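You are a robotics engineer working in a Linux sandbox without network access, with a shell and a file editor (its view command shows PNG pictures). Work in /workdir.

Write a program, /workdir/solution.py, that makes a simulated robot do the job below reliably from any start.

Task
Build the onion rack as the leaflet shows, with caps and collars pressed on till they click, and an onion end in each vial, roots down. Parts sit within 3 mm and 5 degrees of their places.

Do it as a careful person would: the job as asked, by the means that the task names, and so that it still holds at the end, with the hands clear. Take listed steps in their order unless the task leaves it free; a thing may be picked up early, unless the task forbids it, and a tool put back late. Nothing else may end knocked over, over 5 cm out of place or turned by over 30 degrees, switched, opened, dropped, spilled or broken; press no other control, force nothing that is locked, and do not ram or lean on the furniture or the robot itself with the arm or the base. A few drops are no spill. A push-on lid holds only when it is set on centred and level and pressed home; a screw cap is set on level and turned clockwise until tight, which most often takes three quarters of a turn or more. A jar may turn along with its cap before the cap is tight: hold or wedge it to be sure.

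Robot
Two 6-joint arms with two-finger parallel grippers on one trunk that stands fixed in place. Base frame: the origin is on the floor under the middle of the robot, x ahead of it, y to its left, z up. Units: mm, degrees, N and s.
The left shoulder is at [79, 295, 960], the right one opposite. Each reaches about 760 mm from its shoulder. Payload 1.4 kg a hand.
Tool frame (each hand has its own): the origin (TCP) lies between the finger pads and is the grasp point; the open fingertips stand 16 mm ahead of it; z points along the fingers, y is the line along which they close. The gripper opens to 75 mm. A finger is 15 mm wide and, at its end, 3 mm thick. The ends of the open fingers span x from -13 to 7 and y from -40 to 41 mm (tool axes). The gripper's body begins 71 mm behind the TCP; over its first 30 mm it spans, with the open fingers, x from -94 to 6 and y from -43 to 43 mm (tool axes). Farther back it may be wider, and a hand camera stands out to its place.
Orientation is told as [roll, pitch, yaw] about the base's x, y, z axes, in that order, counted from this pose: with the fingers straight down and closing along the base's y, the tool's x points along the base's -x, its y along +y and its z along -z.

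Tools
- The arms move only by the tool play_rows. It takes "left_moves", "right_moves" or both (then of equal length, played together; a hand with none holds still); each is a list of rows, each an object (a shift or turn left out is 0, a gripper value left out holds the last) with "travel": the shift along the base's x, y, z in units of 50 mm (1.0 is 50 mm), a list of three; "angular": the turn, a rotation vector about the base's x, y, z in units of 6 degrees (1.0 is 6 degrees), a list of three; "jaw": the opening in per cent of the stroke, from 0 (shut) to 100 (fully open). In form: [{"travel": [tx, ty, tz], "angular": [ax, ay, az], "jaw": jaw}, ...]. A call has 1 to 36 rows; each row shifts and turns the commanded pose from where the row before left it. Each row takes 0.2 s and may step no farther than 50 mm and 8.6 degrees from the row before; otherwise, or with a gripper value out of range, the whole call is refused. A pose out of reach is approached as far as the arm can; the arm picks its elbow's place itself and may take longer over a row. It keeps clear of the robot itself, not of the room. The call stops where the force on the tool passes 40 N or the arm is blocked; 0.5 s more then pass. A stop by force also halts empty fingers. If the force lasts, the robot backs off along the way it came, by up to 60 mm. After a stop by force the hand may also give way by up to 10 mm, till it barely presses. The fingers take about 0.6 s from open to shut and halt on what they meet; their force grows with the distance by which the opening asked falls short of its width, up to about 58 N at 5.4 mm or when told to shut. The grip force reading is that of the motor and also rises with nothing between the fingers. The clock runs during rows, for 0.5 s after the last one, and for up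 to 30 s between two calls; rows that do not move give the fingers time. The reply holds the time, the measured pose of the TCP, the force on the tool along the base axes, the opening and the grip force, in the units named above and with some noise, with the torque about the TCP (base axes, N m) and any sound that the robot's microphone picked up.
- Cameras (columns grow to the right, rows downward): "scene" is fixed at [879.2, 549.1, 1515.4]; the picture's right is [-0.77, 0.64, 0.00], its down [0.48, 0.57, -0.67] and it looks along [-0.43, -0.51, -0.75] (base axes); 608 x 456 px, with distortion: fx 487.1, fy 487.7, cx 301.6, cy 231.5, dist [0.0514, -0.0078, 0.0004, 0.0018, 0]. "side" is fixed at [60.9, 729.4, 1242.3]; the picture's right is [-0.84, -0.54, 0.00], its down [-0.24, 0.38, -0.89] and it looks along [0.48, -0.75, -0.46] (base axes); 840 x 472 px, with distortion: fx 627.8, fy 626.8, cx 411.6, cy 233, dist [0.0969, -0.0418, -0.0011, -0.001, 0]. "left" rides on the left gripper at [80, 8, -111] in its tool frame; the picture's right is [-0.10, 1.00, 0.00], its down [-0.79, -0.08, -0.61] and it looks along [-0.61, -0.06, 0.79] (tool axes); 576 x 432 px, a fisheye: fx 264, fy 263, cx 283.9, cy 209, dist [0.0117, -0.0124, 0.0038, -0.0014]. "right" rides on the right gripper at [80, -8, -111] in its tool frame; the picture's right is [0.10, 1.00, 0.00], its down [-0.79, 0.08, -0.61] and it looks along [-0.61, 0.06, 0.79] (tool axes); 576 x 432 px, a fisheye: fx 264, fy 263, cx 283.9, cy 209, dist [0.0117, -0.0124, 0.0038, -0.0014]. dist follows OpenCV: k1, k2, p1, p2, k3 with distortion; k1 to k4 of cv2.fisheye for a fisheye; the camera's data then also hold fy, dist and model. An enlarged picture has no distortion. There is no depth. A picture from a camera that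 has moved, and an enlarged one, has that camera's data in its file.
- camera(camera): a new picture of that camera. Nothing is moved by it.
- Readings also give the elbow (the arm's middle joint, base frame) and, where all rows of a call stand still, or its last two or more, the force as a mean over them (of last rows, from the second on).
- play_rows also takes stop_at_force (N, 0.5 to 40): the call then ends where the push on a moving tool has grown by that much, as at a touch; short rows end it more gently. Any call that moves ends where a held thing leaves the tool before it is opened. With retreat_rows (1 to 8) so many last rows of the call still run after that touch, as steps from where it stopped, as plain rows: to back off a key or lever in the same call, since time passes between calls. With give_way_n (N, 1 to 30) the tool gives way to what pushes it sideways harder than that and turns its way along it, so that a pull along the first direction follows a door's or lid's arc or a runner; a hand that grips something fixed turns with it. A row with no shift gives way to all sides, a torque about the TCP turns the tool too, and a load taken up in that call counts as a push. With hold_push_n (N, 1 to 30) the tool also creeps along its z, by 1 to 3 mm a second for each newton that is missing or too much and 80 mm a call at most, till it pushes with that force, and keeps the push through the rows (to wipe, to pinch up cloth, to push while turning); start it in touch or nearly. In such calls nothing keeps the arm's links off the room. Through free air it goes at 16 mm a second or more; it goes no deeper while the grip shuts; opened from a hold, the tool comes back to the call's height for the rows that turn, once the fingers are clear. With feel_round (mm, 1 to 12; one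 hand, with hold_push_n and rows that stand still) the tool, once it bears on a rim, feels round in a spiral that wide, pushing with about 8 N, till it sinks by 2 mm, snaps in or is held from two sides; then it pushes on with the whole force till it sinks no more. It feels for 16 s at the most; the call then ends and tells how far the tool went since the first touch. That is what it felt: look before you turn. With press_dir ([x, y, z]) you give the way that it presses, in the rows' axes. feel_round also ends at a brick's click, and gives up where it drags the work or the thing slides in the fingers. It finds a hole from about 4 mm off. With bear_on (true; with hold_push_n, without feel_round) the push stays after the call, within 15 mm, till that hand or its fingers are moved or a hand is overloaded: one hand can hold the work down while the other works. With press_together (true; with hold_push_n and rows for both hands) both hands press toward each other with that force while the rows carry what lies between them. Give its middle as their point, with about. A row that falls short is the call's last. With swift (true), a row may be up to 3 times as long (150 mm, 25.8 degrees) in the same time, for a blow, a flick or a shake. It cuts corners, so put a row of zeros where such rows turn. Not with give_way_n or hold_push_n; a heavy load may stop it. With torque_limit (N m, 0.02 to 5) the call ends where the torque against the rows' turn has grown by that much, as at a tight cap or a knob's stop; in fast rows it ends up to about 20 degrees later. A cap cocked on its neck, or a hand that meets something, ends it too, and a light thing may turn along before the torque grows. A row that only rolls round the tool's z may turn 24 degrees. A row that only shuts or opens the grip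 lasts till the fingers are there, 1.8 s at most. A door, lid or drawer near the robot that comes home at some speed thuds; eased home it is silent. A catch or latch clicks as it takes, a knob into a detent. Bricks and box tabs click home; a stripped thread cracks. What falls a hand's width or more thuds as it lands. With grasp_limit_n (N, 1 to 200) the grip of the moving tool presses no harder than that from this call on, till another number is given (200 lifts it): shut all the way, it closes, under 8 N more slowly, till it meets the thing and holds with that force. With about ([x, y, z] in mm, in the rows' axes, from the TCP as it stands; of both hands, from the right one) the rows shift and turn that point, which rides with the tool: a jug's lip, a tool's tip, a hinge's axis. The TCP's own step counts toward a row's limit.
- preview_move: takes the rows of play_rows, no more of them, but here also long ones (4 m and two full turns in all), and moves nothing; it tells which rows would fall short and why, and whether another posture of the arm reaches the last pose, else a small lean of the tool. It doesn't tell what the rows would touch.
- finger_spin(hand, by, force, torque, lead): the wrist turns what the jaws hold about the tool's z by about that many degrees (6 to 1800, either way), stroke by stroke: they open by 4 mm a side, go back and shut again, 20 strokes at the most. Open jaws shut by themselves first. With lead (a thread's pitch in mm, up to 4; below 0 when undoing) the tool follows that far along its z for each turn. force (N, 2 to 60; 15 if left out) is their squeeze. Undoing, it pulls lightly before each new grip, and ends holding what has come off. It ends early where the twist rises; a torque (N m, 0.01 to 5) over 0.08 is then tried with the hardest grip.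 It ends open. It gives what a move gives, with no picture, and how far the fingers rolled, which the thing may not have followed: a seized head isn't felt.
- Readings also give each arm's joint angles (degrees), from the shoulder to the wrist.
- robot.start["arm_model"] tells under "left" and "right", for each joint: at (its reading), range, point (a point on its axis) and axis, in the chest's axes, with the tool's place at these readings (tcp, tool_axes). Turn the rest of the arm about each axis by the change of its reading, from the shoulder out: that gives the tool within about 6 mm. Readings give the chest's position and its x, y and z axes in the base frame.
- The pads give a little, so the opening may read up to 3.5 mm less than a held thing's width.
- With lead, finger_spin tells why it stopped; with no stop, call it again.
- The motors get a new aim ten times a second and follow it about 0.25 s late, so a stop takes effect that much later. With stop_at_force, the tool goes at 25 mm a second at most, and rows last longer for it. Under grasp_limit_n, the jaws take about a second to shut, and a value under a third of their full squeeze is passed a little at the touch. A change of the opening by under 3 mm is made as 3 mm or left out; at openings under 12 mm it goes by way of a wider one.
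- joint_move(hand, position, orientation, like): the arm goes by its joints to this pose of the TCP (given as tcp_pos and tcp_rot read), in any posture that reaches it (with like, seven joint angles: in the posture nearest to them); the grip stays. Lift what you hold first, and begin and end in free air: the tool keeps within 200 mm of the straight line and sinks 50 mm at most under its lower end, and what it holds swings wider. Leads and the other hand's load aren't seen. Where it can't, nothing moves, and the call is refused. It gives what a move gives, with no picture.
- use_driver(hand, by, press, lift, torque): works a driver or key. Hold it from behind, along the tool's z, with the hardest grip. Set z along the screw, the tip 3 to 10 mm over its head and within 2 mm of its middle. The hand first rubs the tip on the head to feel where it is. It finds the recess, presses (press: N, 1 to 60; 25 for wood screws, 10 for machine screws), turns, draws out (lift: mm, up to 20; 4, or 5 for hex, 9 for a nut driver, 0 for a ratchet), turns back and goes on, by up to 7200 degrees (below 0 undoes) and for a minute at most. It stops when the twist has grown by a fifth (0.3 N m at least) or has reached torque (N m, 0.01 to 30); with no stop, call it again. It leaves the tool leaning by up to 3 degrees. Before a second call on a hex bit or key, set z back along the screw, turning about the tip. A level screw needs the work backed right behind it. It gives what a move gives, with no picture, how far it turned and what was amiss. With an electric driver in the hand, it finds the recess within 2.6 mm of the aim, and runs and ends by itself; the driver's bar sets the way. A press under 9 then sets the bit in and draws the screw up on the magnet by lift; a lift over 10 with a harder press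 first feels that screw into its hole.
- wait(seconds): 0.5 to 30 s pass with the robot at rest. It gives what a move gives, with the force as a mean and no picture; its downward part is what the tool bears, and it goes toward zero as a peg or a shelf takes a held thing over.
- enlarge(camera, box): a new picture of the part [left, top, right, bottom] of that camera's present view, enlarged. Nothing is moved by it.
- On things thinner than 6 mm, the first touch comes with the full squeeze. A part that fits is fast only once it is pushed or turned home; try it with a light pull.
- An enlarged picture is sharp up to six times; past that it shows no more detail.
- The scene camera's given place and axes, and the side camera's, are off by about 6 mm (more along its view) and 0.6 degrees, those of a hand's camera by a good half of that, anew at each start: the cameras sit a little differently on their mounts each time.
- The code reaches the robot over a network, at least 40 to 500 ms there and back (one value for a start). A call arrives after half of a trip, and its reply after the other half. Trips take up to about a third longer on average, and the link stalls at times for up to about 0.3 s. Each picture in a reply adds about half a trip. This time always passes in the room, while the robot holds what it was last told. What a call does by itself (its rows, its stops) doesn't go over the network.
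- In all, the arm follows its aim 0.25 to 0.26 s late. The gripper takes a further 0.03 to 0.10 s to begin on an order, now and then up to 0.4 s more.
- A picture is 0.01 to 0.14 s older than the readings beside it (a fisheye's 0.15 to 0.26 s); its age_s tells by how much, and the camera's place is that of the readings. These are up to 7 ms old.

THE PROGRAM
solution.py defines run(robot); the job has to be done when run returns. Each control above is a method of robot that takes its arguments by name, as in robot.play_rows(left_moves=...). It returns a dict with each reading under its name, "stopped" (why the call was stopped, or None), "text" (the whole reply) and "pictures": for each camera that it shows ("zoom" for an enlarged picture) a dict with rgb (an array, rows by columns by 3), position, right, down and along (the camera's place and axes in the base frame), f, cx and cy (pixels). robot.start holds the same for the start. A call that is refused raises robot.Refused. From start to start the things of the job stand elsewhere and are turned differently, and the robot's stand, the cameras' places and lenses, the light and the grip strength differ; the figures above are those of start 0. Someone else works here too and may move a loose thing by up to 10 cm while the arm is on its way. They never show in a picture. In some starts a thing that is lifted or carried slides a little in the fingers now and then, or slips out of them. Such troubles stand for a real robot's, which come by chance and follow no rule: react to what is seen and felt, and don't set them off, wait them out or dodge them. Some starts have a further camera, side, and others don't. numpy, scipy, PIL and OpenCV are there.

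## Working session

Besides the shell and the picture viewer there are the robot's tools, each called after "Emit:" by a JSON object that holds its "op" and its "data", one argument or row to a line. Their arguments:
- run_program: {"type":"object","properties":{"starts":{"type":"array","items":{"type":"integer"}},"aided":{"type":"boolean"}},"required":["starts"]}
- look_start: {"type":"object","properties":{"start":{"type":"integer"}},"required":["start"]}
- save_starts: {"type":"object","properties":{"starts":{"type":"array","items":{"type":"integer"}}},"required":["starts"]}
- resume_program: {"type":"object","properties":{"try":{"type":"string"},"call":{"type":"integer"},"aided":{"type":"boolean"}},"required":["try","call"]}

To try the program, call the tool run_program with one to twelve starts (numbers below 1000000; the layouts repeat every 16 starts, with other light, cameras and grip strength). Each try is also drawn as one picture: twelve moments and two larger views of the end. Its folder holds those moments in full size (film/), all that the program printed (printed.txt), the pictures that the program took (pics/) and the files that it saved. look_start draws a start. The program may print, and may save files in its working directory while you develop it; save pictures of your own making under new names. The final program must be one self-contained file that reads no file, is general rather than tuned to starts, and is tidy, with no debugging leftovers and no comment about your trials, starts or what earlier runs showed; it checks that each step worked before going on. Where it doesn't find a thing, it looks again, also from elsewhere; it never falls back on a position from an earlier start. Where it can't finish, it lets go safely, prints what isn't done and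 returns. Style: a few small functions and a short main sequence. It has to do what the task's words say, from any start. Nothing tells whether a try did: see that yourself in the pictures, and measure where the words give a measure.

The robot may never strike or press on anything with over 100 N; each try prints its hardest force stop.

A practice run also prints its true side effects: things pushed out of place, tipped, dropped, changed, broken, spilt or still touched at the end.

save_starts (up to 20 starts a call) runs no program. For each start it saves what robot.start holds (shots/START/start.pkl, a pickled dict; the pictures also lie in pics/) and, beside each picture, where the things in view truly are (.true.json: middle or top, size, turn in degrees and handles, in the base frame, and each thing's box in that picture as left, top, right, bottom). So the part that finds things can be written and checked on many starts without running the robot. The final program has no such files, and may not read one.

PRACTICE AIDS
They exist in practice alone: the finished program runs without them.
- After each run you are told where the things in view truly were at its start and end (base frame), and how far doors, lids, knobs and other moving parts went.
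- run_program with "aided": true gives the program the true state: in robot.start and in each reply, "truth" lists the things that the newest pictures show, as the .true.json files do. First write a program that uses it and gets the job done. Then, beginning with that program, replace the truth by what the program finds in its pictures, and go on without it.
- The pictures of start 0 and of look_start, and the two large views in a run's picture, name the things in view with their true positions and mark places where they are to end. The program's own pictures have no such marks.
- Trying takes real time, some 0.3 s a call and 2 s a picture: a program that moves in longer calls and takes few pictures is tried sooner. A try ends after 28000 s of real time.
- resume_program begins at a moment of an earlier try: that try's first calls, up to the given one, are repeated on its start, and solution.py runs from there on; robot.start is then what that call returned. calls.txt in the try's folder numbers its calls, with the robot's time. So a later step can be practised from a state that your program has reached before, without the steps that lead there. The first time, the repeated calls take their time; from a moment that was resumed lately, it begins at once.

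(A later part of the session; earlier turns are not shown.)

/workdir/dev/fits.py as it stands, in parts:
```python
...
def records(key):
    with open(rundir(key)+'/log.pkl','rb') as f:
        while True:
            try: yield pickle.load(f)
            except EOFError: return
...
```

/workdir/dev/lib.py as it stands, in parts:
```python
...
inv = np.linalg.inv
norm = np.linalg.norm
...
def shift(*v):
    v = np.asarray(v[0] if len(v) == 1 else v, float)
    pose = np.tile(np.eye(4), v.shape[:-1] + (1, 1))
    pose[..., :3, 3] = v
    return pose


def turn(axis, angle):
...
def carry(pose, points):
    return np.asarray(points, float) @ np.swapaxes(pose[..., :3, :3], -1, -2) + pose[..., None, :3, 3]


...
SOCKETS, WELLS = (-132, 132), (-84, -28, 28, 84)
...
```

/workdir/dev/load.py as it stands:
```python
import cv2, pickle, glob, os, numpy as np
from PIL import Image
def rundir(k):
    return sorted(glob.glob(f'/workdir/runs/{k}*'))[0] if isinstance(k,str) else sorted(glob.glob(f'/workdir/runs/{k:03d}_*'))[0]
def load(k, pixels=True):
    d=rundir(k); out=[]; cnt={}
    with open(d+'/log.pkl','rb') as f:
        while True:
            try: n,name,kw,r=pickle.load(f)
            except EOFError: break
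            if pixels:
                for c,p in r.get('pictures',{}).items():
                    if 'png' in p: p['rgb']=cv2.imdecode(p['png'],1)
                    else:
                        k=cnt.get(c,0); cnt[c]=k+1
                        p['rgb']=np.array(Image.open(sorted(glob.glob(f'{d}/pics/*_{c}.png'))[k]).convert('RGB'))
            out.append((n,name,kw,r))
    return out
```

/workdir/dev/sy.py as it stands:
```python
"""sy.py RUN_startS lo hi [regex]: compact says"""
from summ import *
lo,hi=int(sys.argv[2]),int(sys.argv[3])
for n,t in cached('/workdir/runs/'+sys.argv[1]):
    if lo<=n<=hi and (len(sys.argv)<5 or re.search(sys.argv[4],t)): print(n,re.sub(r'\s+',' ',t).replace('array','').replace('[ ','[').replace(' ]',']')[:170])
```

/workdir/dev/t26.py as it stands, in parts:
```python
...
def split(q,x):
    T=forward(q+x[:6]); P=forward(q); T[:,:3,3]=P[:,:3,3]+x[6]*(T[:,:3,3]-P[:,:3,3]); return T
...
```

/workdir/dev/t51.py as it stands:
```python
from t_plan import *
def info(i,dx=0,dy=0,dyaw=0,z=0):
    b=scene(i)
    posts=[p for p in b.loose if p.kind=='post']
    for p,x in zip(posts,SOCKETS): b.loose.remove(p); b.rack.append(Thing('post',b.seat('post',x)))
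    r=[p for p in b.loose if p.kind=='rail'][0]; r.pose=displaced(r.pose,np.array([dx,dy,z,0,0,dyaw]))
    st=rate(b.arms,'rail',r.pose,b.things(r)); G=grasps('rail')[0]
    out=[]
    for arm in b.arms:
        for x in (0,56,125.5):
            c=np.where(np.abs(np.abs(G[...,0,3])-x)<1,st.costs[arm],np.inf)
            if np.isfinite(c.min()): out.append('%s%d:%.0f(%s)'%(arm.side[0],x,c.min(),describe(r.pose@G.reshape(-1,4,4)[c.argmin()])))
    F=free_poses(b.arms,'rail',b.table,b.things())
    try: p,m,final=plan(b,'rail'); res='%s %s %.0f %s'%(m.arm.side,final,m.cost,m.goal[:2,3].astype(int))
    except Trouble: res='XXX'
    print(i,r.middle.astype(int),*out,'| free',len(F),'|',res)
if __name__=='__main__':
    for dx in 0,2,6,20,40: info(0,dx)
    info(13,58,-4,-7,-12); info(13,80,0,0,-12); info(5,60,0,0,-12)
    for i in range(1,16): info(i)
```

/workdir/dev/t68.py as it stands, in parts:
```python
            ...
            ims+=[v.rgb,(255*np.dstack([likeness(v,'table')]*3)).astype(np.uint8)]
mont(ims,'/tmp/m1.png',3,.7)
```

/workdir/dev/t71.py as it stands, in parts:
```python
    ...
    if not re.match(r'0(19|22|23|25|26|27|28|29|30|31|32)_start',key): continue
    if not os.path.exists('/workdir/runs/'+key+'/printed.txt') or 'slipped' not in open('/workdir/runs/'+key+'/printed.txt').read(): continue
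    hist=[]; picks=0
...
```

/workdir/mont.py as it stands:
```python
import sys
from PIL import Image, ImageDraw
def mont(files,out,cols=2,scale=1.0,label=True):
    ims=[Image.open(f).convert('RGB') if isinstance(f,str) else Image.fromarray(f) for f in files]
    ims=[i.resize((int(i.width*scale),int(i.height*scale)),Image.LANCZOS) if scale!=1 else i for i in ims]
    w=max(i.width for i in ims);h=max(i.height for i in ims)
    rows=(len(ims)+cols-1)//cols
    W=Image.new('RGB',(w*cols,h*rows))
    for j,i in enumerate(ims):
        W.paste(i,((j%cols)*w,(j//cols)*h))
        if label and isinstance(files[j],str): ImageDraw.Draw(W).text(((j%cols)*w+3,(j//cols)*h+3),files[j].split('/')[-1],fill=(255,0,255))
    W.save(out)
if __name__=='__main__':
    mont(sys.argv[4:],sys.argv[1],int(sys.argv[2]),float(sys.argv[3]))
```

Emit:
{"op": "run_program", "data": {
  "starts": [161,162,163,164,165,166,167,168,169,170,171,176],
  "aided": false
}}

```text
start 161: the program ran to its end; ended at 963 s after 436 calls; force stops 0; side effects: none; picture: runs/034_start161/film.png
truly, at the start (base frame, mm): slate base middle [424.0, -92.0, 754.0], turned -92.0 degrees; square post middle [339.0, 47.0, 780.0], turned 41.0 degrees; square post middle [731.0, 237.0, 780.0], turned -31.0 degrees; vial rail middle [573.0, -65.0, 758.0], turned -83.0 degrees; growing vial middle [282.0, 286.0, 784.0], turned 29.0 degrees; green onion end middle [451.0, -314.0, 759.0], turned -70.0 degrees; growing vial middle [375.0, 159.0, 784.0], turned -76.0 degrees; green onion end middle [465.0, -352.0, 759.0], turned -70.0 degrees; growing vial middle [310.0, 207.0, 784.0], turned -111.0 degrees; green onion end middle [479.0, -390.0, 759.0], turned -70.0 degrees; growing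 vial middle [465.0, 192.0, 784.0], turned -117.0 degrees; green onion end middle [492.0, -427.0, 759.0], turned -70.0 degrees; post cap middle [500.0, 96.0, 749.0], turned 82.0 degrees; post cap middle [592.0, 151.0, 749.0], turned -53.0 degrees; vial collar middle [476.0, -536.0, 749.0], turned 23.0 degrees; vial collar middle [603.0, -313.0, 749.0], turned -73.0 degrees
truly, at the end (base frame, mm): slate base middle [424.0, -92.0, 754.0], turned -92.0 degrees; square post middle [420.0, -225.0, 794.0], turned -2.0 degrees; square post middle [429.0, 39.0, 794.0], turned -2.0 degrees; vial rail middle [425.0, -93.0, 818.0], turned -92.0 degrees; growing vial middle [422.0, -176.0, 798.0], turned 21.0 degrees; green onion end middle [428.0, -9.0, 826.0], turned -97.0 degrees; growing vial middle [426.0, -65.0, 798.0], turned -103.0 degrees; green onion end middle [428.0, -65.0, 827.0], turned -114.0 degrees; growing vial middle [424.0, -120.0, 798.0], turned -144.0 degrees; green onion end middle [423.0, -122.0, 826.0], turned -114.0 degrees; growing vial middle [428.0, -9.0, 798.0], turned -147.0 degrees; green onion end middle [420.0, -178.0, 826.0], turned -11.0 degrees; post cap middle [429.0, 39.0, 833.0], turned 60.0 degrees; post cap middle [420.0, -225.0, 833.0], turned -104.0 degrees; vial collar middle [424.0, -120.0, 845.0], turned 143.0 degrees; vial collar middle [426.0, -65.0, 845.0], turned -36.0 degrees
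The rack is built.

start 162: the program ran to its end; ended at 943 s after 459 calls; force stops 0; side effects: none; picture: runs/034_start162/film.png
truly, at the start (base frame, mm): slate base middle [457.0, -144.0, 754.0], turned 85.0 degrees; square post middle [415.0, 172.0, 780.0], turned -16.0 degrees; square post middle [657.0, 204.0, 780.0], turned 155.0 degrees; vial rail middle [574.0, -146.0, 758.0], turned -96.0 degrees; growing vial middle [377.0, 249.0, 784.0], turned 163.0 degrees; green onion end middle [554.0, -363.0, 759.0], turned -75.0 degrees; growing vial middle [486.0, 166.0, 784.0], turned -72.0 degrees; green onion end middle [564.0, -402.0, 759.0], turned -75.0 degrees; growing vial middle [525.0, 242.0, 784.0], turned -104.0 degrees; green onion end middle [574.0, -440.0, 759.0], turned -75.0 degrees; growing vial middle [399.0, 74.0, 784.0], turned -79.0 degrees; green onion end middle [584.0, -479.0, 759.0], turned -75.0 degrees; post cap middle [660.0, 130.0, 749.0], turned 124.0 degrees; post cap middle [556.0, 65.0, 749.0], turned -47.0 degrees; vial collar middle [335.0, -198.0, 749.0], turned -135.0 degrees; vial collar middle [308.0, -380.0, 749.0], turned 105.0 degrees
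truly, at the end (base frame, mm): slate base middle [457.0, -144.0, 754.0], turned 85.0 degrees; square post middle [469.0, -12.0, 794.0], turned -5.0 degrees; square post middle [445.0, -275.0, 794.0], turned 85.0 degrees; vial rail middle [457.0, -143.0, 818.0], turned -95.0 degrees; growing vial middle [449.0, -228.0, 798.0], turned 142.0 degrees; green onion end middle [466.0, -59.0, 827.0], turned -114.0 degrees; growing vial middle [459.0, -116.0, 798.0], turned -106.0 degrees; green onion end middle [461.0, -114.0, 827.0], turned -96.0 degrees; growing vial middle [465.0, -61.0, 798.0], turned -150.0 degrees; green onion end middle [456.0, -171.0, 827.0], turned -116.0 degrees; growing vial middle [454.0, -172.0, 798.0], turned -118.0 degrees; green onion end middle [448.0, -227.0, 827.0], turned -157.0 degrees; post cap middle [445.0, -275.0, 833.0], turned 71.0 degrees; post cap middle [469.0, -12.0, 833.0], turned -53.0 degrees; vial collar middle [465.0, -60.0, 845.0], turned -122.0 degrees; vial collar middle [449.0, -228.0, 845.0], turned 122.0 degrees
The rack is built.

start 163: the program ran to its end; ended at 1017 s after 498 calls; force stops 0; side effects: none; picture: runs/034_start163/film.png
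truly, at the start (base frame, mm): slate base middle [483.0, -128.0, 754.0], turned -92.0 degrees; square post middle [401.0, -80.0, 780.0], turned 170.0 degrees; square post middle [650.0, 217.0, 780.0], turned 99.0 degrees; vial rail middle [611.0, -86.0, 758.0], turned 94.0 degrees; growing vial middle [351.0, 276.0, 784.0], turned -133.0 degrees; green onion end middle [588.0, -384.0, 759.0], turned -91.0 degrees; growing vial middle [355.0, 56.0, 784.0], turned -64.0 degrees; green onion end middle [587.0, -424.0, 759.0], turned -91.0 degrees; growing vial middle [390.0, 163.0, 784.0], turned 159.0 degrees; green onion end middle [586.0, -464.0, 759.0], turned -91.0 degrees; growing vial middle [452.0, 159.0, 784.0], turned 176.0 degrees; green onion end middle [585.0, -504.0, 759.0], turned -91.0 degrees; post cap middle [523.0, 117.0, 749.0], turned 87.0 degrees; post cap middle [707.0, 156.0, 749.0], turned 95.0 degrees; vial collar middle [474.0, -534.0, 749.0], turned -103.0 degrees; vial collar middle [461.0, -407.0, 749.0], turned -41.0 degrees
truly, at the end (base frame, mm): slate base middle [483.0, -128.0, 754.0], turned -92.0 degrees; square post middle [479.0, -259.0, 794.0], turned 178.0 degrees; square post middle [488.0, 5.0, 794.0], turned 88.0 degrees; vial rail middle [483.0, -127.0, 818.0], turned 88.0 degrees; growing vial middle [481.0, -211.0, 798.0], turned 174.0 degrees; green onion end middle [484.0, -158.0, 827.0], turned -146.0 degrees; growing vial middle [483.0, -155.0, 798.0], turned -97.0 degrees; green onion end middle [486.0, -101.0, 827.0], turned -142.0 degrees; growing vial middle [484.0, -100.0, 798.0], turned 131.0 degrees; green onion end middle [486.0, -44.0, 826.0], turned -137.0 degrees; growing vial middle [486.0, -43.0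, 798.0], turned 156.0 degrees; green onion end middle [480.0, -210.0, 827.0], turned -139.0 degrees; post cap middle [488.0, 5.0, 833.0], turned 96.0 degrees; post cap middle [479.0, -259.0, 833.0], turned 54.0 degrees; vial collar middle [484.0, -100.0, 845.0], turned -50.0 degrees; vial collar middle [481.0, -211.0, 845.0], turned -7.0 degrees
The rack is built.

start 164: the program ran to its end; ended at 959 s after 500 calls; force stops 0; side effects: none; picture: runs/034_start164/film.png
truly, at the start (base frame, mm): slate base middle [420.0, -120.0, 754.0], turned -88.0 degrees; square post middle [480.0, 180.0, 780.0], turned -178.0 degrees; square post middle [465.0, 245.0, 780.0], turned 133.0 degrees; vial rail middle [567.0, -196.0, 758.0], turned -80.0 degrees; growing vial middle [281.0, 253.0, 784.0], turned -83.0 degrees; green onion end middle [498.0, -406.0, 759.0], turned -82.0 degrees; growing vial middle [327.0, 195.0, 784.0], turned -31.0 degrees; green onion end middle [503.0, -446.0, 759.0], turned -82.0 degrees; growing vial middle [400.0, 199.0, 784.0], turned -60.0 degrees; green onion end middle [508.0, -486.0, 759.0], turned -82.0 degrees; growing vial middle [531.0, 29.0, 784.0], turned -163.0 degrees; green onion end middle [514.0, -525.0, 759.0], turned -82.0 degrees; post cap middle [501.0, 113.0, 749.0], turned 58.0 degrees; post cap middle [569.0, 177.0, 749.0], turned -16.0 degrees; vial collar middle [305.0, -256.0, 749.0], turned 63.0 degrees; vial collar middle [292.0, -347.0, 749.0], turned 12.0 degrees
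truly, at the end (base frame, mm): slate base middle [420.0, -120.0, 754.0], turned -88.0 degrees; square post middle [415.0, 12.0, 794.0], turned 92.0 degrees; square post middle [425.0, -252.0, 794.0], turned 92.0 degrees; vial rail middle [419.0, -121.0, 818.0], turned -88.0 degrees; growing vial middle [423.0, -204.0, 798.0], turned -114.0 degrees; green onion end middle [419.0, -35.0, 827.0], turned -90.0 degrees; growing vial middle [421.0, -148.0, 798.0], turned -73.0 degrees; green onion end middle [418.0, -94.0, 827.0], turned -122.0 degrees; growing vial middle [417.0, -37.0, 798.0], turned -110.0 degrees; green onion end middle [422.0, -146.0, 826.0], turned -82.0 degrees; growing vial middle [419.0, -92.0, 798.0], turned 179.0 degrees; green onion end middle [424.0, -202.0, 827.0], turned -112.0 degrees; post cap middle [415.0, 12.0, 833.0], turned 50.0 degrees; post cap middle [425.0, -252.0, 833.0], turned -133.0 degrees; vial collar middle [417.0, -37.0, 845.0], turned 64.0 degrees; vial collar middle [423.0, -204.0, 845.0], turned 21.0 degrees
Looking again: the cap cannot be put in as it now sits in the hand.
The rack is built.

start 165: the program ran to its end; ended at 967 s after 506 calls; force stops 0; side effects: none; picture: runs/034_start165/film.png
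truly, at the start (base frame, mm): slate base middle [553.0, -55.0, 754.0], turned -96.0 degrees; square post middle [365.0, 12.0, 780.0], turned -158.0 degrees; square post middle [401.0, 169.0, 780.0], turned -149.0 degrees; vial rail middle [669.0, -17.0, 758.0], turned -86.0 degrees; growing vial middle [433.0, 358.0, 784.0], turned -54.0 degrees; green onion end middle [588.0, -259.0, 759.0], turned -90.0 degrees; growing vial middle [457.0, 268.0, 784.0], turned -100.0 degrees; green onion end middle [588.0, -299.0, 759.0], turned -90.0 degrees; growing vial middle [530.0, 283.0, 784.0], turned -86.0 degrees; green onion end middle [588.0, -339.0, 759.0], turned -90.0 degrees; growing vial middle [624.0, 252.0, 784.0], turned 49.0 degrees; green onion end middle [588.0, -379.0, 759.0], turned -90.0 degrees; post cap middle [550.0, 173.0, 749.0], turned -147.0 degrees; post cap middle [616.0, 178.0, 749.0], turned -44.0 degrees; vial collar middle [443.0, -176.0, 749.0], turned -137.0 degrees; vial collar middle [629.0, -486.0, 749.0], turned -112.0 degrees
truly, at the end (base frame, mm): slate base middle [553.0, -55.0, 754.0], turned -96.0 degrees; square post middle [539.0, -186.0, 794.0], turned 174.0 degrees; square post middle [567.0, 77.0, 794.0], turned -96.0 degrees; vial rail middle [553.0, -54.0, 818.0], turned -96.0 degrees; growing vial middle [544.0, -138.0, 798.0], turned -66.0 degrees; green onion end middle [546.0, -138.0, 826.0], turned -104.0 degrees; growing vial middle [550.0, -82.0, 798.0], turned -132.0 degrees; green onion end middle [552.0, -81.0, 827.0], turned -90.0 degrees; growing vial middle [562.0, 29.0, 798.0], turned -124.0 degrees; green onion end middle [560.0, 28.0, 826.0], turned -69.0 degrees; growing vial middle [556.0,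 -26.0, 798.0], turned 18.0 degrees; green onion end middle [554.0, -27.0, 826.0], turned -85.0 degrees; post cap middle [567.0, 77.0, 833.0], turned -155.0 degrees; post cap middle [539.0, -186.0, 833.0], turned -79.0 degrees; vial collar middle [556.0, -26.0, 845.0], turned -116.0 degrees; vial collar middle [562.0, 29.0, 845.0], turned -10.0 degrees
The rack is built.

start 166: the program ran to its end; ended at 802 s after 434 calls; force stops 0; side effects: none; picture: runs/034_start166/film.png
truly, at the start (base frame, mm): slate base middle [451.0, -42.0, 754.0], turned -83.0 degrees; square post middle [529.0, 159.0, 780.0], turned 46.0 degrees; square post middle [345.0, 71.0, 780.0], turned -121.0 degrees; vial rail middle [577.0, -88.0, 758.0], turned -96.0 degrees; growing vial middle [278.0, 288.0, 784.0], turned -142.0 degrees; green onion end middle [497.0, -314.0, 759.0], turned -84.0 degrees; growing vial middle [325.0, 212.0, 784.0], turned -78.0 degrees; green onion end middle [502.0, -354.0, 759.0], turned -84.0 degrees; growing vial middle [456.0, 304.0, 784.0], turned -88.0 degrees; green onion end middle [506.0, -394.0, 759.0], turned -84.0 degrees; growing vial middle [303.0, 133.0, 784.0], turned -45.0 degrees; green onion end middle [511.0, -433.0, 759.0], turned -84.0 degrees; post cap middle [453.0, 228.0, 749.0], turned -61.0 degrees; post cap middle [544.0, 226.0, 749.0], turned -143.0 degrees; vial collar middle [402.0, -246.0, 749.0], turned 5.0 degrees; vial collar middle [348.0, -58.0, 749.0], turned 44.0 degrees
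truly, at the end (base frame, mm): slate base middle [451.0, -42.0, 754.0], turned -83.0 degrees; square post middle [434.0, 88.0, 794.0], turned 97.0 degrees; square post middle [468.0, -174.0, 794.0], turned -173.0 degrees; vial rail middle [451.0, -43.0, 818.0], turned -83.0 degrees; growing vial middle [462.0, -126.0, 798.0], turned -177.0 degrees; green onion end middle [440.0, 40.0, 826.0], turned -77.0 degrees; growing vial middle [447.0, -15.0, 798.0], turned -94.0 degrees; green onion end middle [447.0, -14.0, 826.0], turned -98.0 degrees; growing vial middle [441.0, 41.0, 798.0], turned -119.0 degrees; green onion end middle [454.0, -70.0, 826.0], turned -102.0 degrees; growing vial middle [455.0, -71.0, 798.0], turned -79.0 degrees; green onion end middle [463.0, -125.0, 826.0], turned -105.0 degrees; post cap middle [468.0, -174.0, 833.0], turned -93.0 degrees; post cap middle [434.0, 88.0, 833.0], turned -156.0 degrees; vial collar middle [462.0, -126.0, 845.0], turned 42.0 degrees; vial collar middle [441.0, 41.0, 845.0], turned 73.0 degrees
The rack is built.

start 167: the program ran to its end; ended at 916 s after 460 calls; force stops 0; side effects: none; picture: runs/034_start167/film.png
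truly, at the start (base frame, mm): slate base middle [459.0, 18.0, 754.0], turned -100.0 degrees; square post middle [303.0, 427.0, 780.0], turned 153.0 degrees; square post middle [408.0, 215.0, 780.0], turned -46.0 degrees; vial rail middle [589.0, 2.0, 758.0], turned -83.0 degrees; growing vial middle [350.0, 266.0, 784.0], turned -59.0 degrees; green onion end middle [538.0, -208.0, 759.0], turned -90.0 degrees; growing vial middle [427.0, 294.0, 784.0], turned -64.0 degrees; green onion end middle [538.0, -248.0, 759.0], turned -90.0 degrees; growing vial middle [489.0, 414.0, 784.0], turned -113.0 degrees; green onion end middle [538.0, -288.0, 759.0], turned -90.0 degrees; growing vial middle [636.0, 208.0, 784.0], turned 46.0 degrees; green onion end middle [538.0, -328.0, 759.0], turned -90.0 degrees; post cap middle [554.0, 214.0, 749.0], turned 92.0 degrees; post cap middle [705.0, 283.0, 749.0], turned 160.0 degrees; vial collar middle [387.0, -403.0, 749.0], turned -17.0 degrees; vial collar middle [366.0, -263.0, 749.0], turned -101.0 degrees
truly, at the end (base frame, mm): slate base middle [459.0, 18.0, 754.0], turned -100.0 degrees; square post middle [436.0, -112.0, 794.0], turned 170.0 degrees; square post middle [481.0, 148.0, 794.0], turned -10.0 degrees; vial rail middle [458.0, 17.0, 818.0], turned -100.0 degrees; growing vial middle [464.0, 45.0, 798.0], turned -60.0 degrees; green onion end middle [443.0, -67.0, 826.0], turned -150.0 degrees; growing vial middle [472.0, 101.0, 798.0], turned -101.0 degrees; green onion end middle [454.0, -9.0, 826.0], turned -131.0 degrees; growing vial middle [454.0, -10.0, 798.0], turned -165.0 degrees; green onion end middle [473.0, 101.0, 827.0], turned -95.0 degrees; growing vial middle [445.0, -65.0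, 798.0], turned 0.0 degrees; green onion end middle [464.0, 44.0, 826.0], turned -113.0 degrees; post cap middle [481.0, 148.0, 833.0], turned 72.0 degrees; post cap middle [436.0, -112.0, 833.0], turned 121.0 degrees; vial collar middle [445.0, -65.0, 845.0], turned 30.0 degrees; vial collar middle [454.0, -10.0, 845.0], turned -64.0 degrees
Looking again: the onion is not where it was seen.
The rack is built.

start 168: the program ran to its end; ended at 1018 s after 501 calls; force stops 0; side effects: none; picture: runs/034_start168/film.png
truly, at the start (base frame, mm): slate base middle [515.0, -61.0, 754.0], turned -89.0 degrees; square post middle [428.0, 24.0, 780.0], turned -13.0 degrees; square post middle [401.0, 107.0, 780.0], turned -15.0 degrees; vial rail middle [617.0, -98.0, 758.0], turned -91.0 degrees; growing vial middle [351.0, 302.0, 784.0], turned 76.0 degrees; green onion end middle [580.0, -302.0, 759.0], turned -90.0 degrees; growing vial middle [339.0, 146.0, 784.0], turned -111.0 degrees; green onion end middle [581.0, -342.0, 759.0], turned -90.0 degrees; growing vial middle [555.0, 261.0, 784.0], turned 97.0 degrees; green onion end middle [581.0, -382.0, 759.0], turned -90.0 degrees; growing vial middle [438.0, 207.0, 784.0], turned 148.0 degrees; green onion end middle [582.0, -422.0, 759.0], turned -90.0 degrees; post cap middle [531.0, 169.0, 749.0], turned -61.0 degrees; post cap middle [592.0, 107.0, 749.0], turned 100.0 degrees; vial collar middle [428.0, -108.0, 749.0], turned 73.0 degrees; vial collar middle [423.0, -204.0, 749.0], turned 104.0 degrees
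truly, at the end (base frame, mm): slate base middle [515.0, -61.0, 754.0], turned -89.0 degrees; square post middle [516.0, -193.0, 794.0], turned -89.0 degrees; square post middle [513.0, 71.0, 794.0], turned 1.0 degrees; vial rail middle [514.0, -61.0, 818.0], turned -89.0 degrees; growing vial middle [516.0, -145.0, 798.0], turned 57.0 degrees; green onion end middle [516.0, 24.0, 827.0], turned -80.0 degrees; growing vial middle [515.0, -89.0, 798.0], turned -141.0 degrees; green onion end middle [517.0, -33.0, 827.0], turned -70.0 degrees; growing vial middle [514.0, 23.0, 798.0], turned 58.0 degrees; green onion end middle [518.0, -147.0, 827.0], turned -153.0 degrees; growing vial middle [515.0, -33.0, 798.0], turned 117.0 degrees; green onion end middle [518.0, -90.0, 827.0], turned -136.0 degrees; post cap middle [513.0, 71.0, 833.0], turned -79.0 degrees; post cap middle [516.0, -193.0, 833.0], turned 112.0 degrees; vial collar middle [515.0, -33.0, 845.0], turned 104.0 degrees; vial collar middle [516.0, -145.0, 845.0], turned 118.0 degrees
The rack is built.

start 169: the program ran to its end; ended at 880 s after 466 calls; force stops 0; side effects: none; picture: runs/034_start169/film.png
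truly, at the start (base frame, mm): slate base middle [410.0, 12.0, 754.0], turned -89.0 degrees; square post middle [782.0, 214.0, 780.0], turned 64.0 degrees; square post middle [545.0, 228.0, 780.0], turned -36.0 degrees; vial rail middle [565.0, 34.0, 758.0], turned -87.0 degrees; growing vial middle [287.0, 384.0, 784.0], turned -91.0 degrees; green onion end middle [459.0, -205.0, 759.0], turned -72.0 degrees; growing vial middle [301.0, 250.0, 784.0], turned 63.0 degrees; green onion end middle [472.0, -243.0, 759.0], turned -72.0 degrees; growing vial middle [437.0, 373.0, 784.0], turned -23.0 degrees; green onion end middle [484.0, -281.0, 759.0], turned -72.0 degrees; growing vial middle [415.0, 297.0, 784.0], turned -151.0 degrees; green onion end middle [497.0, -319.0, 759.0], turned -72.0 degrees; post cap middle [496.0, 178.0, 749.0], turned -68.0 degrees; post cap middle [638.0, 257.0, 749.0], turned -152.0 degrees; vial collar middle [528.0, -408.0, 749.0], turned 177.0 degrees; vial collar middle [312.0, 81.0, 749.0], turned -81.0 degrees
truly, at the end (base frame, mm): slate base middle [410.0, 12.0, 754.0], turned -89.0 degrees; square post middle [413.0, -120.0, 794.0], turned 1.0 degrees; square post middle [407.0, 144.0, 794.0], turned 1.0 degrees; vial rail middle [410.0, 11.0, 818.0], turned -89.0 degrees; growing vial middle [412.0, -72.0, 798.0], turned -140.0 degrees; green onion end middle [409.0, 93.0, 827.0], turned -51.0 degrees; growing vial middle [411.0, -16.0, 798.0], turned 27.0 degrees; green onion end middle [409.0, 41.0, 826.0], turned -99.0 degrees; growing vial middle [410.0, 40.0, 798.0], turned -74.0 degrees; green onion end middle [412.0, -17.0, 826.0], turned -94.0 degrees; growing vial middle [409.0, 95.0, 798.0], turned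 164.0 degrees; green onion end middle [411.0, -72.0, 826.0], turned -11.0 degrees; post cap middle [407.0, 144.0, 833.0], turned -78.0 degrees; post cap middle [413.0, -120.0, 833.0], turned 170.0 degrees; vial collar middle [412.0, -72.0, 845.0], turned -144.0 degrees; vial collar middle [411.0, -16.0, 845.0], turned -122.0 degrees
Looking again: the vial slipped out of the fingers.
The rack is built.

start 170: the program ran to its end; ended at 978 s after 440 calls; force stops 0; side effects: none; picture: runs/034_start170/film.png
truly, at the start (base frame, mm): slate base middle [451.0, -95.0, 754.0], turned -83.0 degrees; square post middle [292.0, 75.0, 780.0], turned 53.0 degrees; square post middle [559.0, 318.0, 780.0], turned -117.0 degrees; vial rail middle [567.0, -70.0, 758.0], turned -88.0 degrees; growing vial middle [306.0, 292.0, 784.0], turned -32.0 degrees; green onion end middle [433.0, -353.0, 759.0], turned -83.0 degrees; growing vial middle [348.0, 99.0, 784.0], turned -55.0 degrees; green onion end middle [438.0, -392.0, 759.0], turned -83.0 degrees; growing vial middle [520.0, 263.0, 784.0], turned 27.0 degrees; green onion end middle [443.0, -432.0, 759.0], turned -83.0 degrees; growing vial middle [429.0, 157.0, 784.0], turned -22.0 degrees; green onion end middle [448.0, -472.0, 759.0], turned -83.0 degrees; post cap middle [468.0, 104.0, 749.0], turned -8.0 degrees; post cap middle [597.0, 206.0, 749.0], turned 153.0 degrees; vial collar middle [319.0, -383.0, 749.0], turned -90.0 degrees; vial collar middle [272.0, -44.0, 749.0], turned -106.0 degrees
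truly, at the end (base frame, mm): slate base middle [451.0, -95.0, 754.0], turned -83.0 degrees; square post middle [468.0, -226.0, 794.0], turned 7.0 degrees; square post middle [435.0, 36.0, 794.0], turned -83.0 degrees; vial rail middle [451.0, -95.0, 818.0], turned -83.0 degrees; growing vial middle [462.0, -178.0, 798.0], turned -66.0 degrees; green onion end middle [442.0, -13.0, 826.0], turned -29.0 degrees; growing vial middle [455.0, -123.0, 798.0], turned -93.0 degrees; green onion end middle [447.0, -68.0, 827.0], turned -109.0 degrees; growing vial middle [448.0, -66.0, 798.0], turned -6.0 degrees; green onion end middle [454.0, -122.0, 826.0], turned -123.0 degrees; growing vial middle [441.0, -11.0, 798.0], turned -48.0 degrees; green onion end middle [462.0, -180.0, 827.0], turned -27.0 degrees; post cap middle [468.0, -226.0, 833.0], turned -112.0 degrees; post cap middle [435.0, 36.0, 833.0], turned 130.0 degrees; vial collar middle [462.0, -178.0, 845.0], turned -72.0 degrees; vial collar middle [441.0, -11.0, 845.0], turned -89.0 degrees
The rack is built.

start 171: the program ran to its end; ended at 992 s after 487 calls; force stops 0; side effects: none; picture: runs/034_start171/film.png
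truly, at the start (base frame, mm): slate base middle [396.0, 55.0, 754.0], turned 108.0 degrees; square post middle [552.0, 11.0, 780.0], turned 16.0 degrees; square post middle [610.0, 358.0, 780.0], turned 147.0 degrees; vial rail middle [617.0, -30.0, 758.0], turned -90.0 degrees; growing vial middle [328.0, 341.0, 784.0], turned 146.0 degrees; green onion end middle [477.0, -223.0, 759.0], turned -100.0 degrees; growing vial middle [406.0, 276.0, 784.0], turned -113.0 degrees; green onion end middle [470.0, -262.0, 759.0], turned -100.0 degrees; growing vial middle [483.0, 363.0, 784.0], turned -64.0 degrees; green onion end middle [464.0, -302.0, 759.0], turned -100.0 degrees; growing vial middle [530.0, 220.0, 784.0], turned -88.0 degrees; green onion end middle [457.0, -341.0, 759.0], turned -100.0 degrees; post cap middle [604.0, 251.0, 749.0], turned -119.0 degrees; post cap middle [537.0, 164.0, 749.0], turned 100.0 degrees; vial collar middle [340.0, -289.0, 749.0], turned -154.0 degrees; vial collar middle [431.0, -456.0, 749.0], turned 166.0 degrees
truly, at the end (base frame, mm): slate base middle [396.0, 55.0, 754.0], turned 108.0 degrees; square post middle [437.0, -71.0, 794.0], turned 18.0 degrees; square post middle [356.0, 180.0, 794.0], turned -162.0 degrees; vial rail middle [396.0, 54.0, 818.0], turned -72.0 degrees; growing vial middle [388.0, 81.0, 798.0], turned 102.0 degrees; green onion end middle [423.0, -25.0, 826.0], turned -108.0 degrees; growing vial middle [371.0, 135.0, 798.0], turned -146.0 degrees; green onion end middle [408.0, 29.0, 827.0], turned -99.0 degrees; growing vial middle [405.0, 28.0, 798.0], turned -108.0 degrees; green onion end middle [388.0, 84.0, 827.0], turned -78.0 degrees; growing vial middle [421.0, -25.0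, 798.0], turned -118.0 degrees; green onion end middle [373.0, 134.0, 827.0], turned -29.0 degrees; post cap middle [437.0, -71.0, 833.0], turned -161.0 degrees; post cap middle [356.0, 180.0, 833.0], turned 129.0 degrees; vial collar middle [371.0, 135.0, 845.0], turned -39.0 degrees; vial collar middle [388.0, 81.0, 845.0], turned -138.0 degrees
Looking again: the rail slipped out of the fingers.
The rack is built.

start 176: the program ran to its end; ended at 827 s after 442 calls; force stops 0; side effects: none; picture: runs/034_start176/film.png
truly, at the start (base frame, mm): slate base middle [530.0, -42.0, 754.0], turned -85.0 degrees; square post middle [412.0, 254.0, 780.0], turned -178.0 degrees; square post middle [413.0, -72.0, 780.0], turned -63.0 degrees; vial rail middle [686.0, 41.0, 758.0], turned -96.0 degrees; growing vial middle [402.0, 308.0, 784.0], turned -152.0 degrees; green onion end middle [566.0, -310.0, 759.0], turned -66.0 degrees; growing vial middle [415.0, 102.0, 784.0], turned -112.0 degrees; green onion end middle [583.0, -347.0, 759.0], turned -66.0 degrees; growing vial middle [594.0, 347.0, 784.0], turned -93.0 degrees; green onion end middle [600.0, -383.0, 759.0], turned -66.0 degrees; growing vial middle [523.0, 196.0, 784.0], turned 36.0 degrees; green onion end middle [616.0, -420.0, 759.0], turned -66.0 degrees; post cap middle [508.0, 300.0, 749.0], turned -124.0 degrees; post cap middle [772.0, 239.0, 749.0], turned -21.0 degrees; vial collar middle [419.0, -3.0, 749.0], turned -123.0 degrees; vial collar middle [429.0, -215.0, 749.0], turned -176.0 degrees
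truly, at the end (base frame, mm): slate base middle [530.0, -42.0, 754.0], turned -85.0 degrees; square post middle [519.0, 89.0, 794.0], turned -175.0 degrees; square post middle [541.0, -174.0, 794.0], turned -85.0 degrees; vial rail middle [530.0, -42.0, 818.0], turned -85.0 degrees; growing vial middle [537.0, -126.0, 798.0], turned 147.0 degrees; green onion end middle [524.0, 43.0, 826.0], turned -71.0 degrees; growing vial middle [533.0, -71.0, 798.0], turned -135.0 degrees; green onion end middle [528.0, -13.0, 826.0], turned -88.0 degrees; growing vial middle [528.0, -14.0, 798.0], turned -135.0 degrees; green onion end middle [532.0, -71.0, 826.0], turned -89.0 degrees; growing vial middle [523.0, 41.0, 798.0], turned 11.0 degrees; green onion end middle [535.0, -125.0, 827.0], turned -95.0 degrees; post cap middle [519.0, 89.0, 833.0], turned -169.0 degrees; post cap middle [541.0, -174.0, 833.0], turned -65.0 degrees; vial collar middle [523.0, 41.0, 845.0], turned -108.0 degrees; vial collar middle [533.0, -71.0, 845.0], turned -154.0 degrees
The rack is built.
```

```bash
cd /workdir
grep -n -B6 -A3 "left the tool" runs/034_start169/calls.txt | cut -c1-200; head -5 runs/034_start169/calls.txt | cut -c1-200; ls runs/034_start169/pics | head -3; ls runs/034_start169/film; du -sh runs; df -h . | tail -1
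```

```text
1 4.0 s play_rows
2 6.4 s play_rows
3 6.5 s enlarge
4 6.7 s camera
5 10.5 s play_rows
000_left.json
000_left.png
000_right.json
00_0s.png
01_29s.png
02_71s.png
03_117s.png
04_152s.png
05_200s.png
06_278s.png
07_351s.png
08_441s.png
09_555s.png
10_768s.png
11_880s.png
16G	runs
/dev/vda        252G   18G   64G  22% /
```

View /workdir/runs/034_start169/film.png

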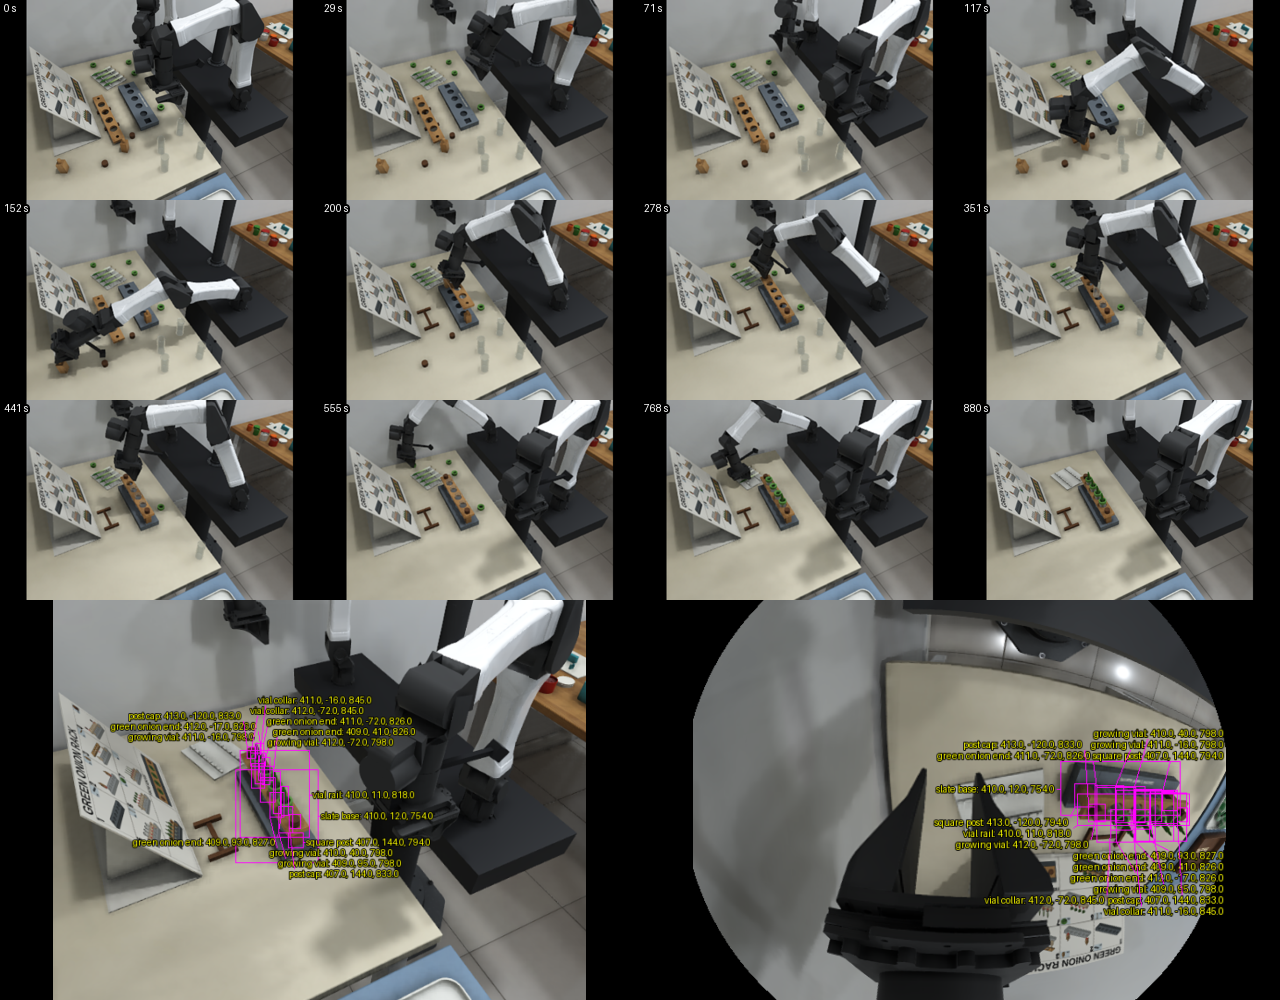

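```bash
cd /workdir; grep -n "camera" runs/034_start169/calls.txt | awk '{printf "%s@%s ",$1,$2}' | cut -d: -f1- | sed 's/[0-9]*://g'; echo; ls runs/034_start169/pics/*.png | wc -l; python - <<'E'
import glob,cv2,numpy as np
L=[l.split() for l in open('/workdir/runs/034_start169/calls.txt')]
P=sorted(glob.glob('/workdir/runs/034_start169/pics/*.png'))
print([p.split('/')[-1] for p in P[:8]])
calls=[l for l in L if l[3] in('camera','enlarge')]; print(len(calls),len(P))
E
```

```text
4@6.7 7@10.8 10@13.8 13@17.5 16@22.3 19@25.6 22@28.9 25@32.1 28@36.7 31@40.2 35@49.3 38@53.4 41@56.4 44@60.2 47@65.0 50@68.0 53@71.2 56@74.4 59@79.0 62@82.4 106@187.3 108@189.3 114@200.2 116@203.5 124@215.9 246@441.3 248@445.2 250@447.8 252@451.2 254@454.6 256@457.3 258@461.1 260@465.3 262@468.3 265@476.5 267@480.0 269@482.6 271@486.0 

148
['000_left.png', '000_right.png', '000_scene.png', '000_side.png', '004_zoom.png', '005_left.png', '007_zoom.png', '008_left.png']
144 148
```

```bash
cd /workdir; sed -n 232,247p runs/034_start169/calls.txt | tr '\n' ';'; cat > dev/pp.py <<'E'
"""pp.py RUN_startS lo hi [cols scale]: the program's pictures of those calls (clean runs)"""
from dbg import *
import glob
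d='/workdir/runs/'+sys.argv[1]; lo,hi=int(sys.argv[2]),int(sys.argv[3])
calls=[l.split() for l in open(d+'/calls.txt')]; calls=[l for l in calls if l[3] in('camera','enlarge')]
P=sorted(glob.glob(d+'/pics/*.png')); P=P[len(P)-len(calls):]; ims=[]
for l,p in zip(calls,P):
    if lo<=int(l[0])<=hi:
        im=cv2.imread(p)[...,::-1].copy(); im=cv2.resize(im,(int(im.shape[1]*432/im.shape[0]),432)); cv2.putText(im,l[0],(4,24),0,.9,(255,0,255),2); ims.append(im)
mont(ims,'/tmp/m1.png',int(sys.argv[4]) if len(sys.argv)>4 else 4,float(sys.argv[5]) if len(sys.argv)>5 else .6)
E
cd dev; python pp.py 034_start169 230 252 4 .6
```

```text
232 417.8 s play_rows;233 418.8 s play_rows;234 420.0 s play_rows;235 422.2 s play_rows;236 422.3 s enlarge;237 427.9 s play_rows;238 427.9 s enlarge;239 429.9 s play_rows;240 430.0 s enlarge;241 431.5 s play_rows;242 432.9 s play_rows;243 434.9 s play_rows;244 436.9 s play_rows;245 441.2 s play_rows;246 441.3 s camera;247 445.1 s play_rows;
```

View /tmp/m1.png

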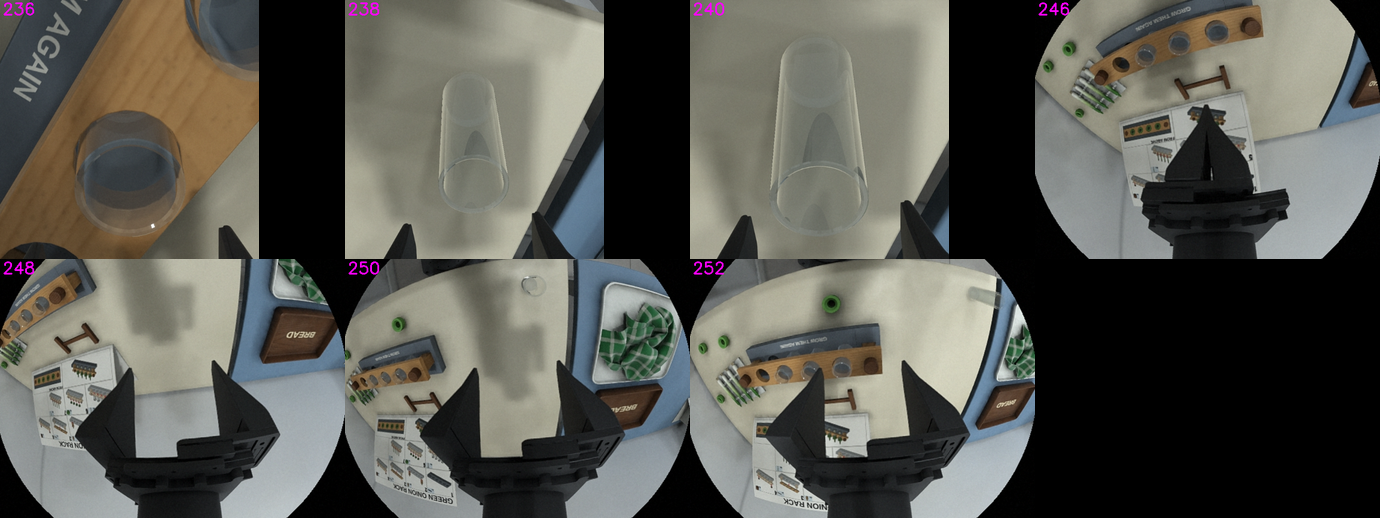

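```bash
cd /workdir/dev; export OMP_NUM_THREADS=1 OPENBLAS_NUM_THREADS=1; cat > t74.py <<'E'
from t51 import *
from fits import records
import os,re,collections
R=collections.defaultdict(list)
for key in sorted(os.listdir('/workdir/runs')):
    if not re.match(sys.argv[1],key) or 'The rack is built' not in open('/workdir/runs/'+key+'/printed.txt').read(): continue
    last=[]
    for n,name,kw,r in records(key):
        for t in r.get('truth',[]) if isinstance(r,dict) else []:
            last=[s for s in last if not(s['name']==t['name'] and norm(np.subtract(s['centre'][:2],t['centre'][:2]))<25)]+[t]
    B=[t for t in last if t['name']=='slate base'][-1]; P=shift(*B['centre'][:2],740)@turn('z',B['yaw'])
    Z0={'square post':794,'vial rail':818,'post cap':833,'growing vial':798,'vial collar':845,'green onion end':826}
    for t in last:
        if t['name'] in Z0 and abs(t['centre'][2]-Z0[t['name']])<4:
            p=carry(inv(P),[t['centre']])[0]; x=min((0,) if 'rail' in t['name'] else SOCKETS if 'post' in t['name'] else WELLS,key=lambda x:abs(x-p[0]))
            d=np.hypot(p[0]-x,p[1])
            if d<8: R[t['name']].append((d,t['tilt']))
for k,v in R.items():
    v=np.array(v); print(k,len(v),'off',np.percentile(v[:,0],[50,90,100]),'tilt',collections.Counter(v[:,1].round().astype(int).tolist()).most_common())
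print(t)
E
python t74.py '0(28|29|32)_start'; cat ../shots/0/pics/000_scene.true.json | head -60 | tr -d ' \n' | cut -c1-900
```

```text
square post 62 off [0.7  1.33 1.79] tilt [(0, 62)]
vial rail 31 off [1.   1.   1.41] tilt [(0, 31)]
growing vial 124 off [0.61 1.08 1.75] tilt [(0, 122), (1, 2)]
green onion end 124 off [1.95 3.06 3.81] tilt [(0, 92), (1, 21), (2, 8), (3, 2), (5, 1)]
post cap 62 off [0.7  1.33 1.79] tilt [(0, 62)]
vial collar 62 off [0.63 1.23 1.34] tilt [(0, 60), (1, 2)]
{'name': 'vial collar', 'centre': [470.0, -179.0, 845.0], 'size': [34.0, 34.0, 19.0], 'yaw': -156.0, 'tilt': 0, 'foot_top_z': [835.0, 854.0]}
{"time_s":0.0,"things":[{"name":"slatebase","centre":[530.0,-42.0,754.0],"size":[310.0,90.0,28.0],"yaw":-85.0,"tilt":0,"foot_top_z":[740.0,768.0],"box":[179,180,311,288]},{"name":"squarepost","centre":[412.0,254.0,780.0],"size":[26.0,26.0,80.0],"yaw":-178.0,"tilt":0,"foot_top_z":[740.0,820.0],"box":[375,266,398,301]},{"name":"squarepost","centre":[413.0,-72.0,780.0],"size":[26.0,26.0,80.0],"yaw":-63.0,"tilt":0,"foot_top_z":[740.0,820.0],"box":[268,173,285,206]},{"name":"vialrail","centre":[686.0,40.0,758.0],"size":[304.0,50.0,12.0],"yaw":-96.0,"tilt":0,"foot_top_z":[752.0,764.0],"box":[153,236,253,366]},{"name":"growingvial","centre":[402.0,308.0,784.0],"size":[32.0,32.0,88.0],"yaw":-152.0,"tilt":0,"foot_top_z":[740.0,828.0],"box":[402,274,428,316]},{"name":"greenonionend","centre":[566.0,-311.0,759.0],"size":[12.0,12.0,135.0],"yaw":-66.0,"tilt":90,"foot_top_z":[751.0,767.0],"box":[142,1
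```

```bash
cd /workdir/dev; export OMP_NUM_THREADS=1 OPENBLAS_NUM_THREADS=1; python sy.py 032_start129 330 600 'PLAN onion.*final|sink|CHECK onion' | cut -c1-175; python sy.py 032_start133 330 600 'sink|CHECK onion' | tail -8 | cut -c1-175; ls ../cases ../pics | head -30
```

```text
376 PLAN onion right final [450 -316 758] -> [425 -10 758] cost 8.4 pitch -18>72 hold [-8.4 1.5 74.8] t=749 cpu 3
394  sink True h 37.1 [-1.2 -2.5 37.1 -0.4 0.2 -0.1] F [0.4, -0.1, 2.1] gap 10.3 clicks 0 true (([0.7, -2.8, 36.5]), 0)
398  CHECK onion 0.77 [-0.3 3.4 1.2 1.2 -1.6 0.] true (([0.1, 3.1, 1.5]), 2) calls 1 ok
398 PLAN onion right final [465 -354 758] -> [424 -69 758] cost 9.3 pitch -18>72 hold [-8.4 1.5 74.8] t=791 cpu 2
416  sink True h 37.5 [-0.9 -0.8 37.4 0.2 -0.2 -0.4] F [-0.5, -0.1, 2.7] gap 10.5 clicks 0 true (([-1.6, -0.7, 37.5]), 1)
420  CHECK onion 0.79 [0.3 2.1 1.7 0.4 -0.6 0.] true (([3. , 2. , 1.5]), 1) calls 1 ok
420 PLAN onion right final [478 -393 758] -> [420 -125 758] cost 10.6 pitch -15>75 hold [-8.6 1.5 74.3] t=834 cpu 1
438  sink True h 36.5 [0.1 -0.2 36.5 0.4 0.2 -0.5] F [-1.1, -0.7, 1.9] gap 10.0 clicks 0 true (([0.2, -0.8, 35.5]), 1)
442  CHECK onion 0.82 [0.2 0.5 -0.5 -1.2 -1. -0.] true (([1. , 2. , 0.5]), 0) calls 1 ok
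442 PLAN onion right final [492 -429 758] -> [418 -182 758] cost 11.3 pitch -18>72 hold [-8. 2.9 74.8] t=877 cpu 1
460  sink True h 36.5 [-0. -0.7 36.4 0. 0.8 -0.2] F [-0.8, -0.1, 2.7] gap 10.3 clicks 0 true (([0.8, 1.9, 36.5]), 1)
464  CHECK onion 0.75 [0.1 0. 2.9 -0.6 -0.5 0.] true (([-1.1, 0.9, 1.5]), 0) calls 1 ok
365  sink True h 41.6 [2.9 1.7 41.5 0.3 -0.7 -0.2] F [1.1, -0.1, 2.9] gap 10.1 clicks 0 true (([2.6, 0.7, 39.5]), 0)
369  CHECK onion 0.81 [0.3 -0.2 -0.3 0.6 0.2 0.] true (([2.2, -0.5, 1.5]), 0) calls 1 ok
403  sink True h 36.0 [-1.3 0.4 35.9 0.2 0.4 -0.1] F [1.1, -0.5, 2.8] gap 10.1 clicks 0 true (([-1.5, -0.6, 34.5]), 2)
407  CHECK onion 0.87 [-0.1 0.3 2.2 -0.1 0.1 0.] true (([0.1, 0.2, 1.5]), 0) calls 1 ok
441  sink True h 35.7 [0.4 -0.4 35.6 0. 0.4 -0.3] F [0.8, 0.3, 2.7] gap 10.1 clicks 0 true (([0.2, -0. , 34.5]), 1)
445  CHECK onion 0.81 [0.1 -0. -0.1 0.8 -1.5 -0.] true (([-1. , -1.2, 1.5]), 0) calls 1 ok
479  sink True h 37.5 [0.8 -1.4 37.5 0.1 0.1 -0.5] F [1.0, -0.4, 2.7] gap 10.3 clicks 0 true (([1.1, -0.3, 35.5]), 1)
483  CHECK onion 0.79 [0.1 0. -0.2 0.1 0.3 0.] true (([1.8, -0.4, 1.5]), 0) calls 1 ok
../cases:
017_start32.pkl
017_start33.pkl
017_start34.pkl
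017_start35.pkl
017_start36.pkl
017_start37.pkl
017_start38.pkl
017_start39.pkl

../pics:
a.png
b.png
c.png
scenes0.png
scenes1.png
```

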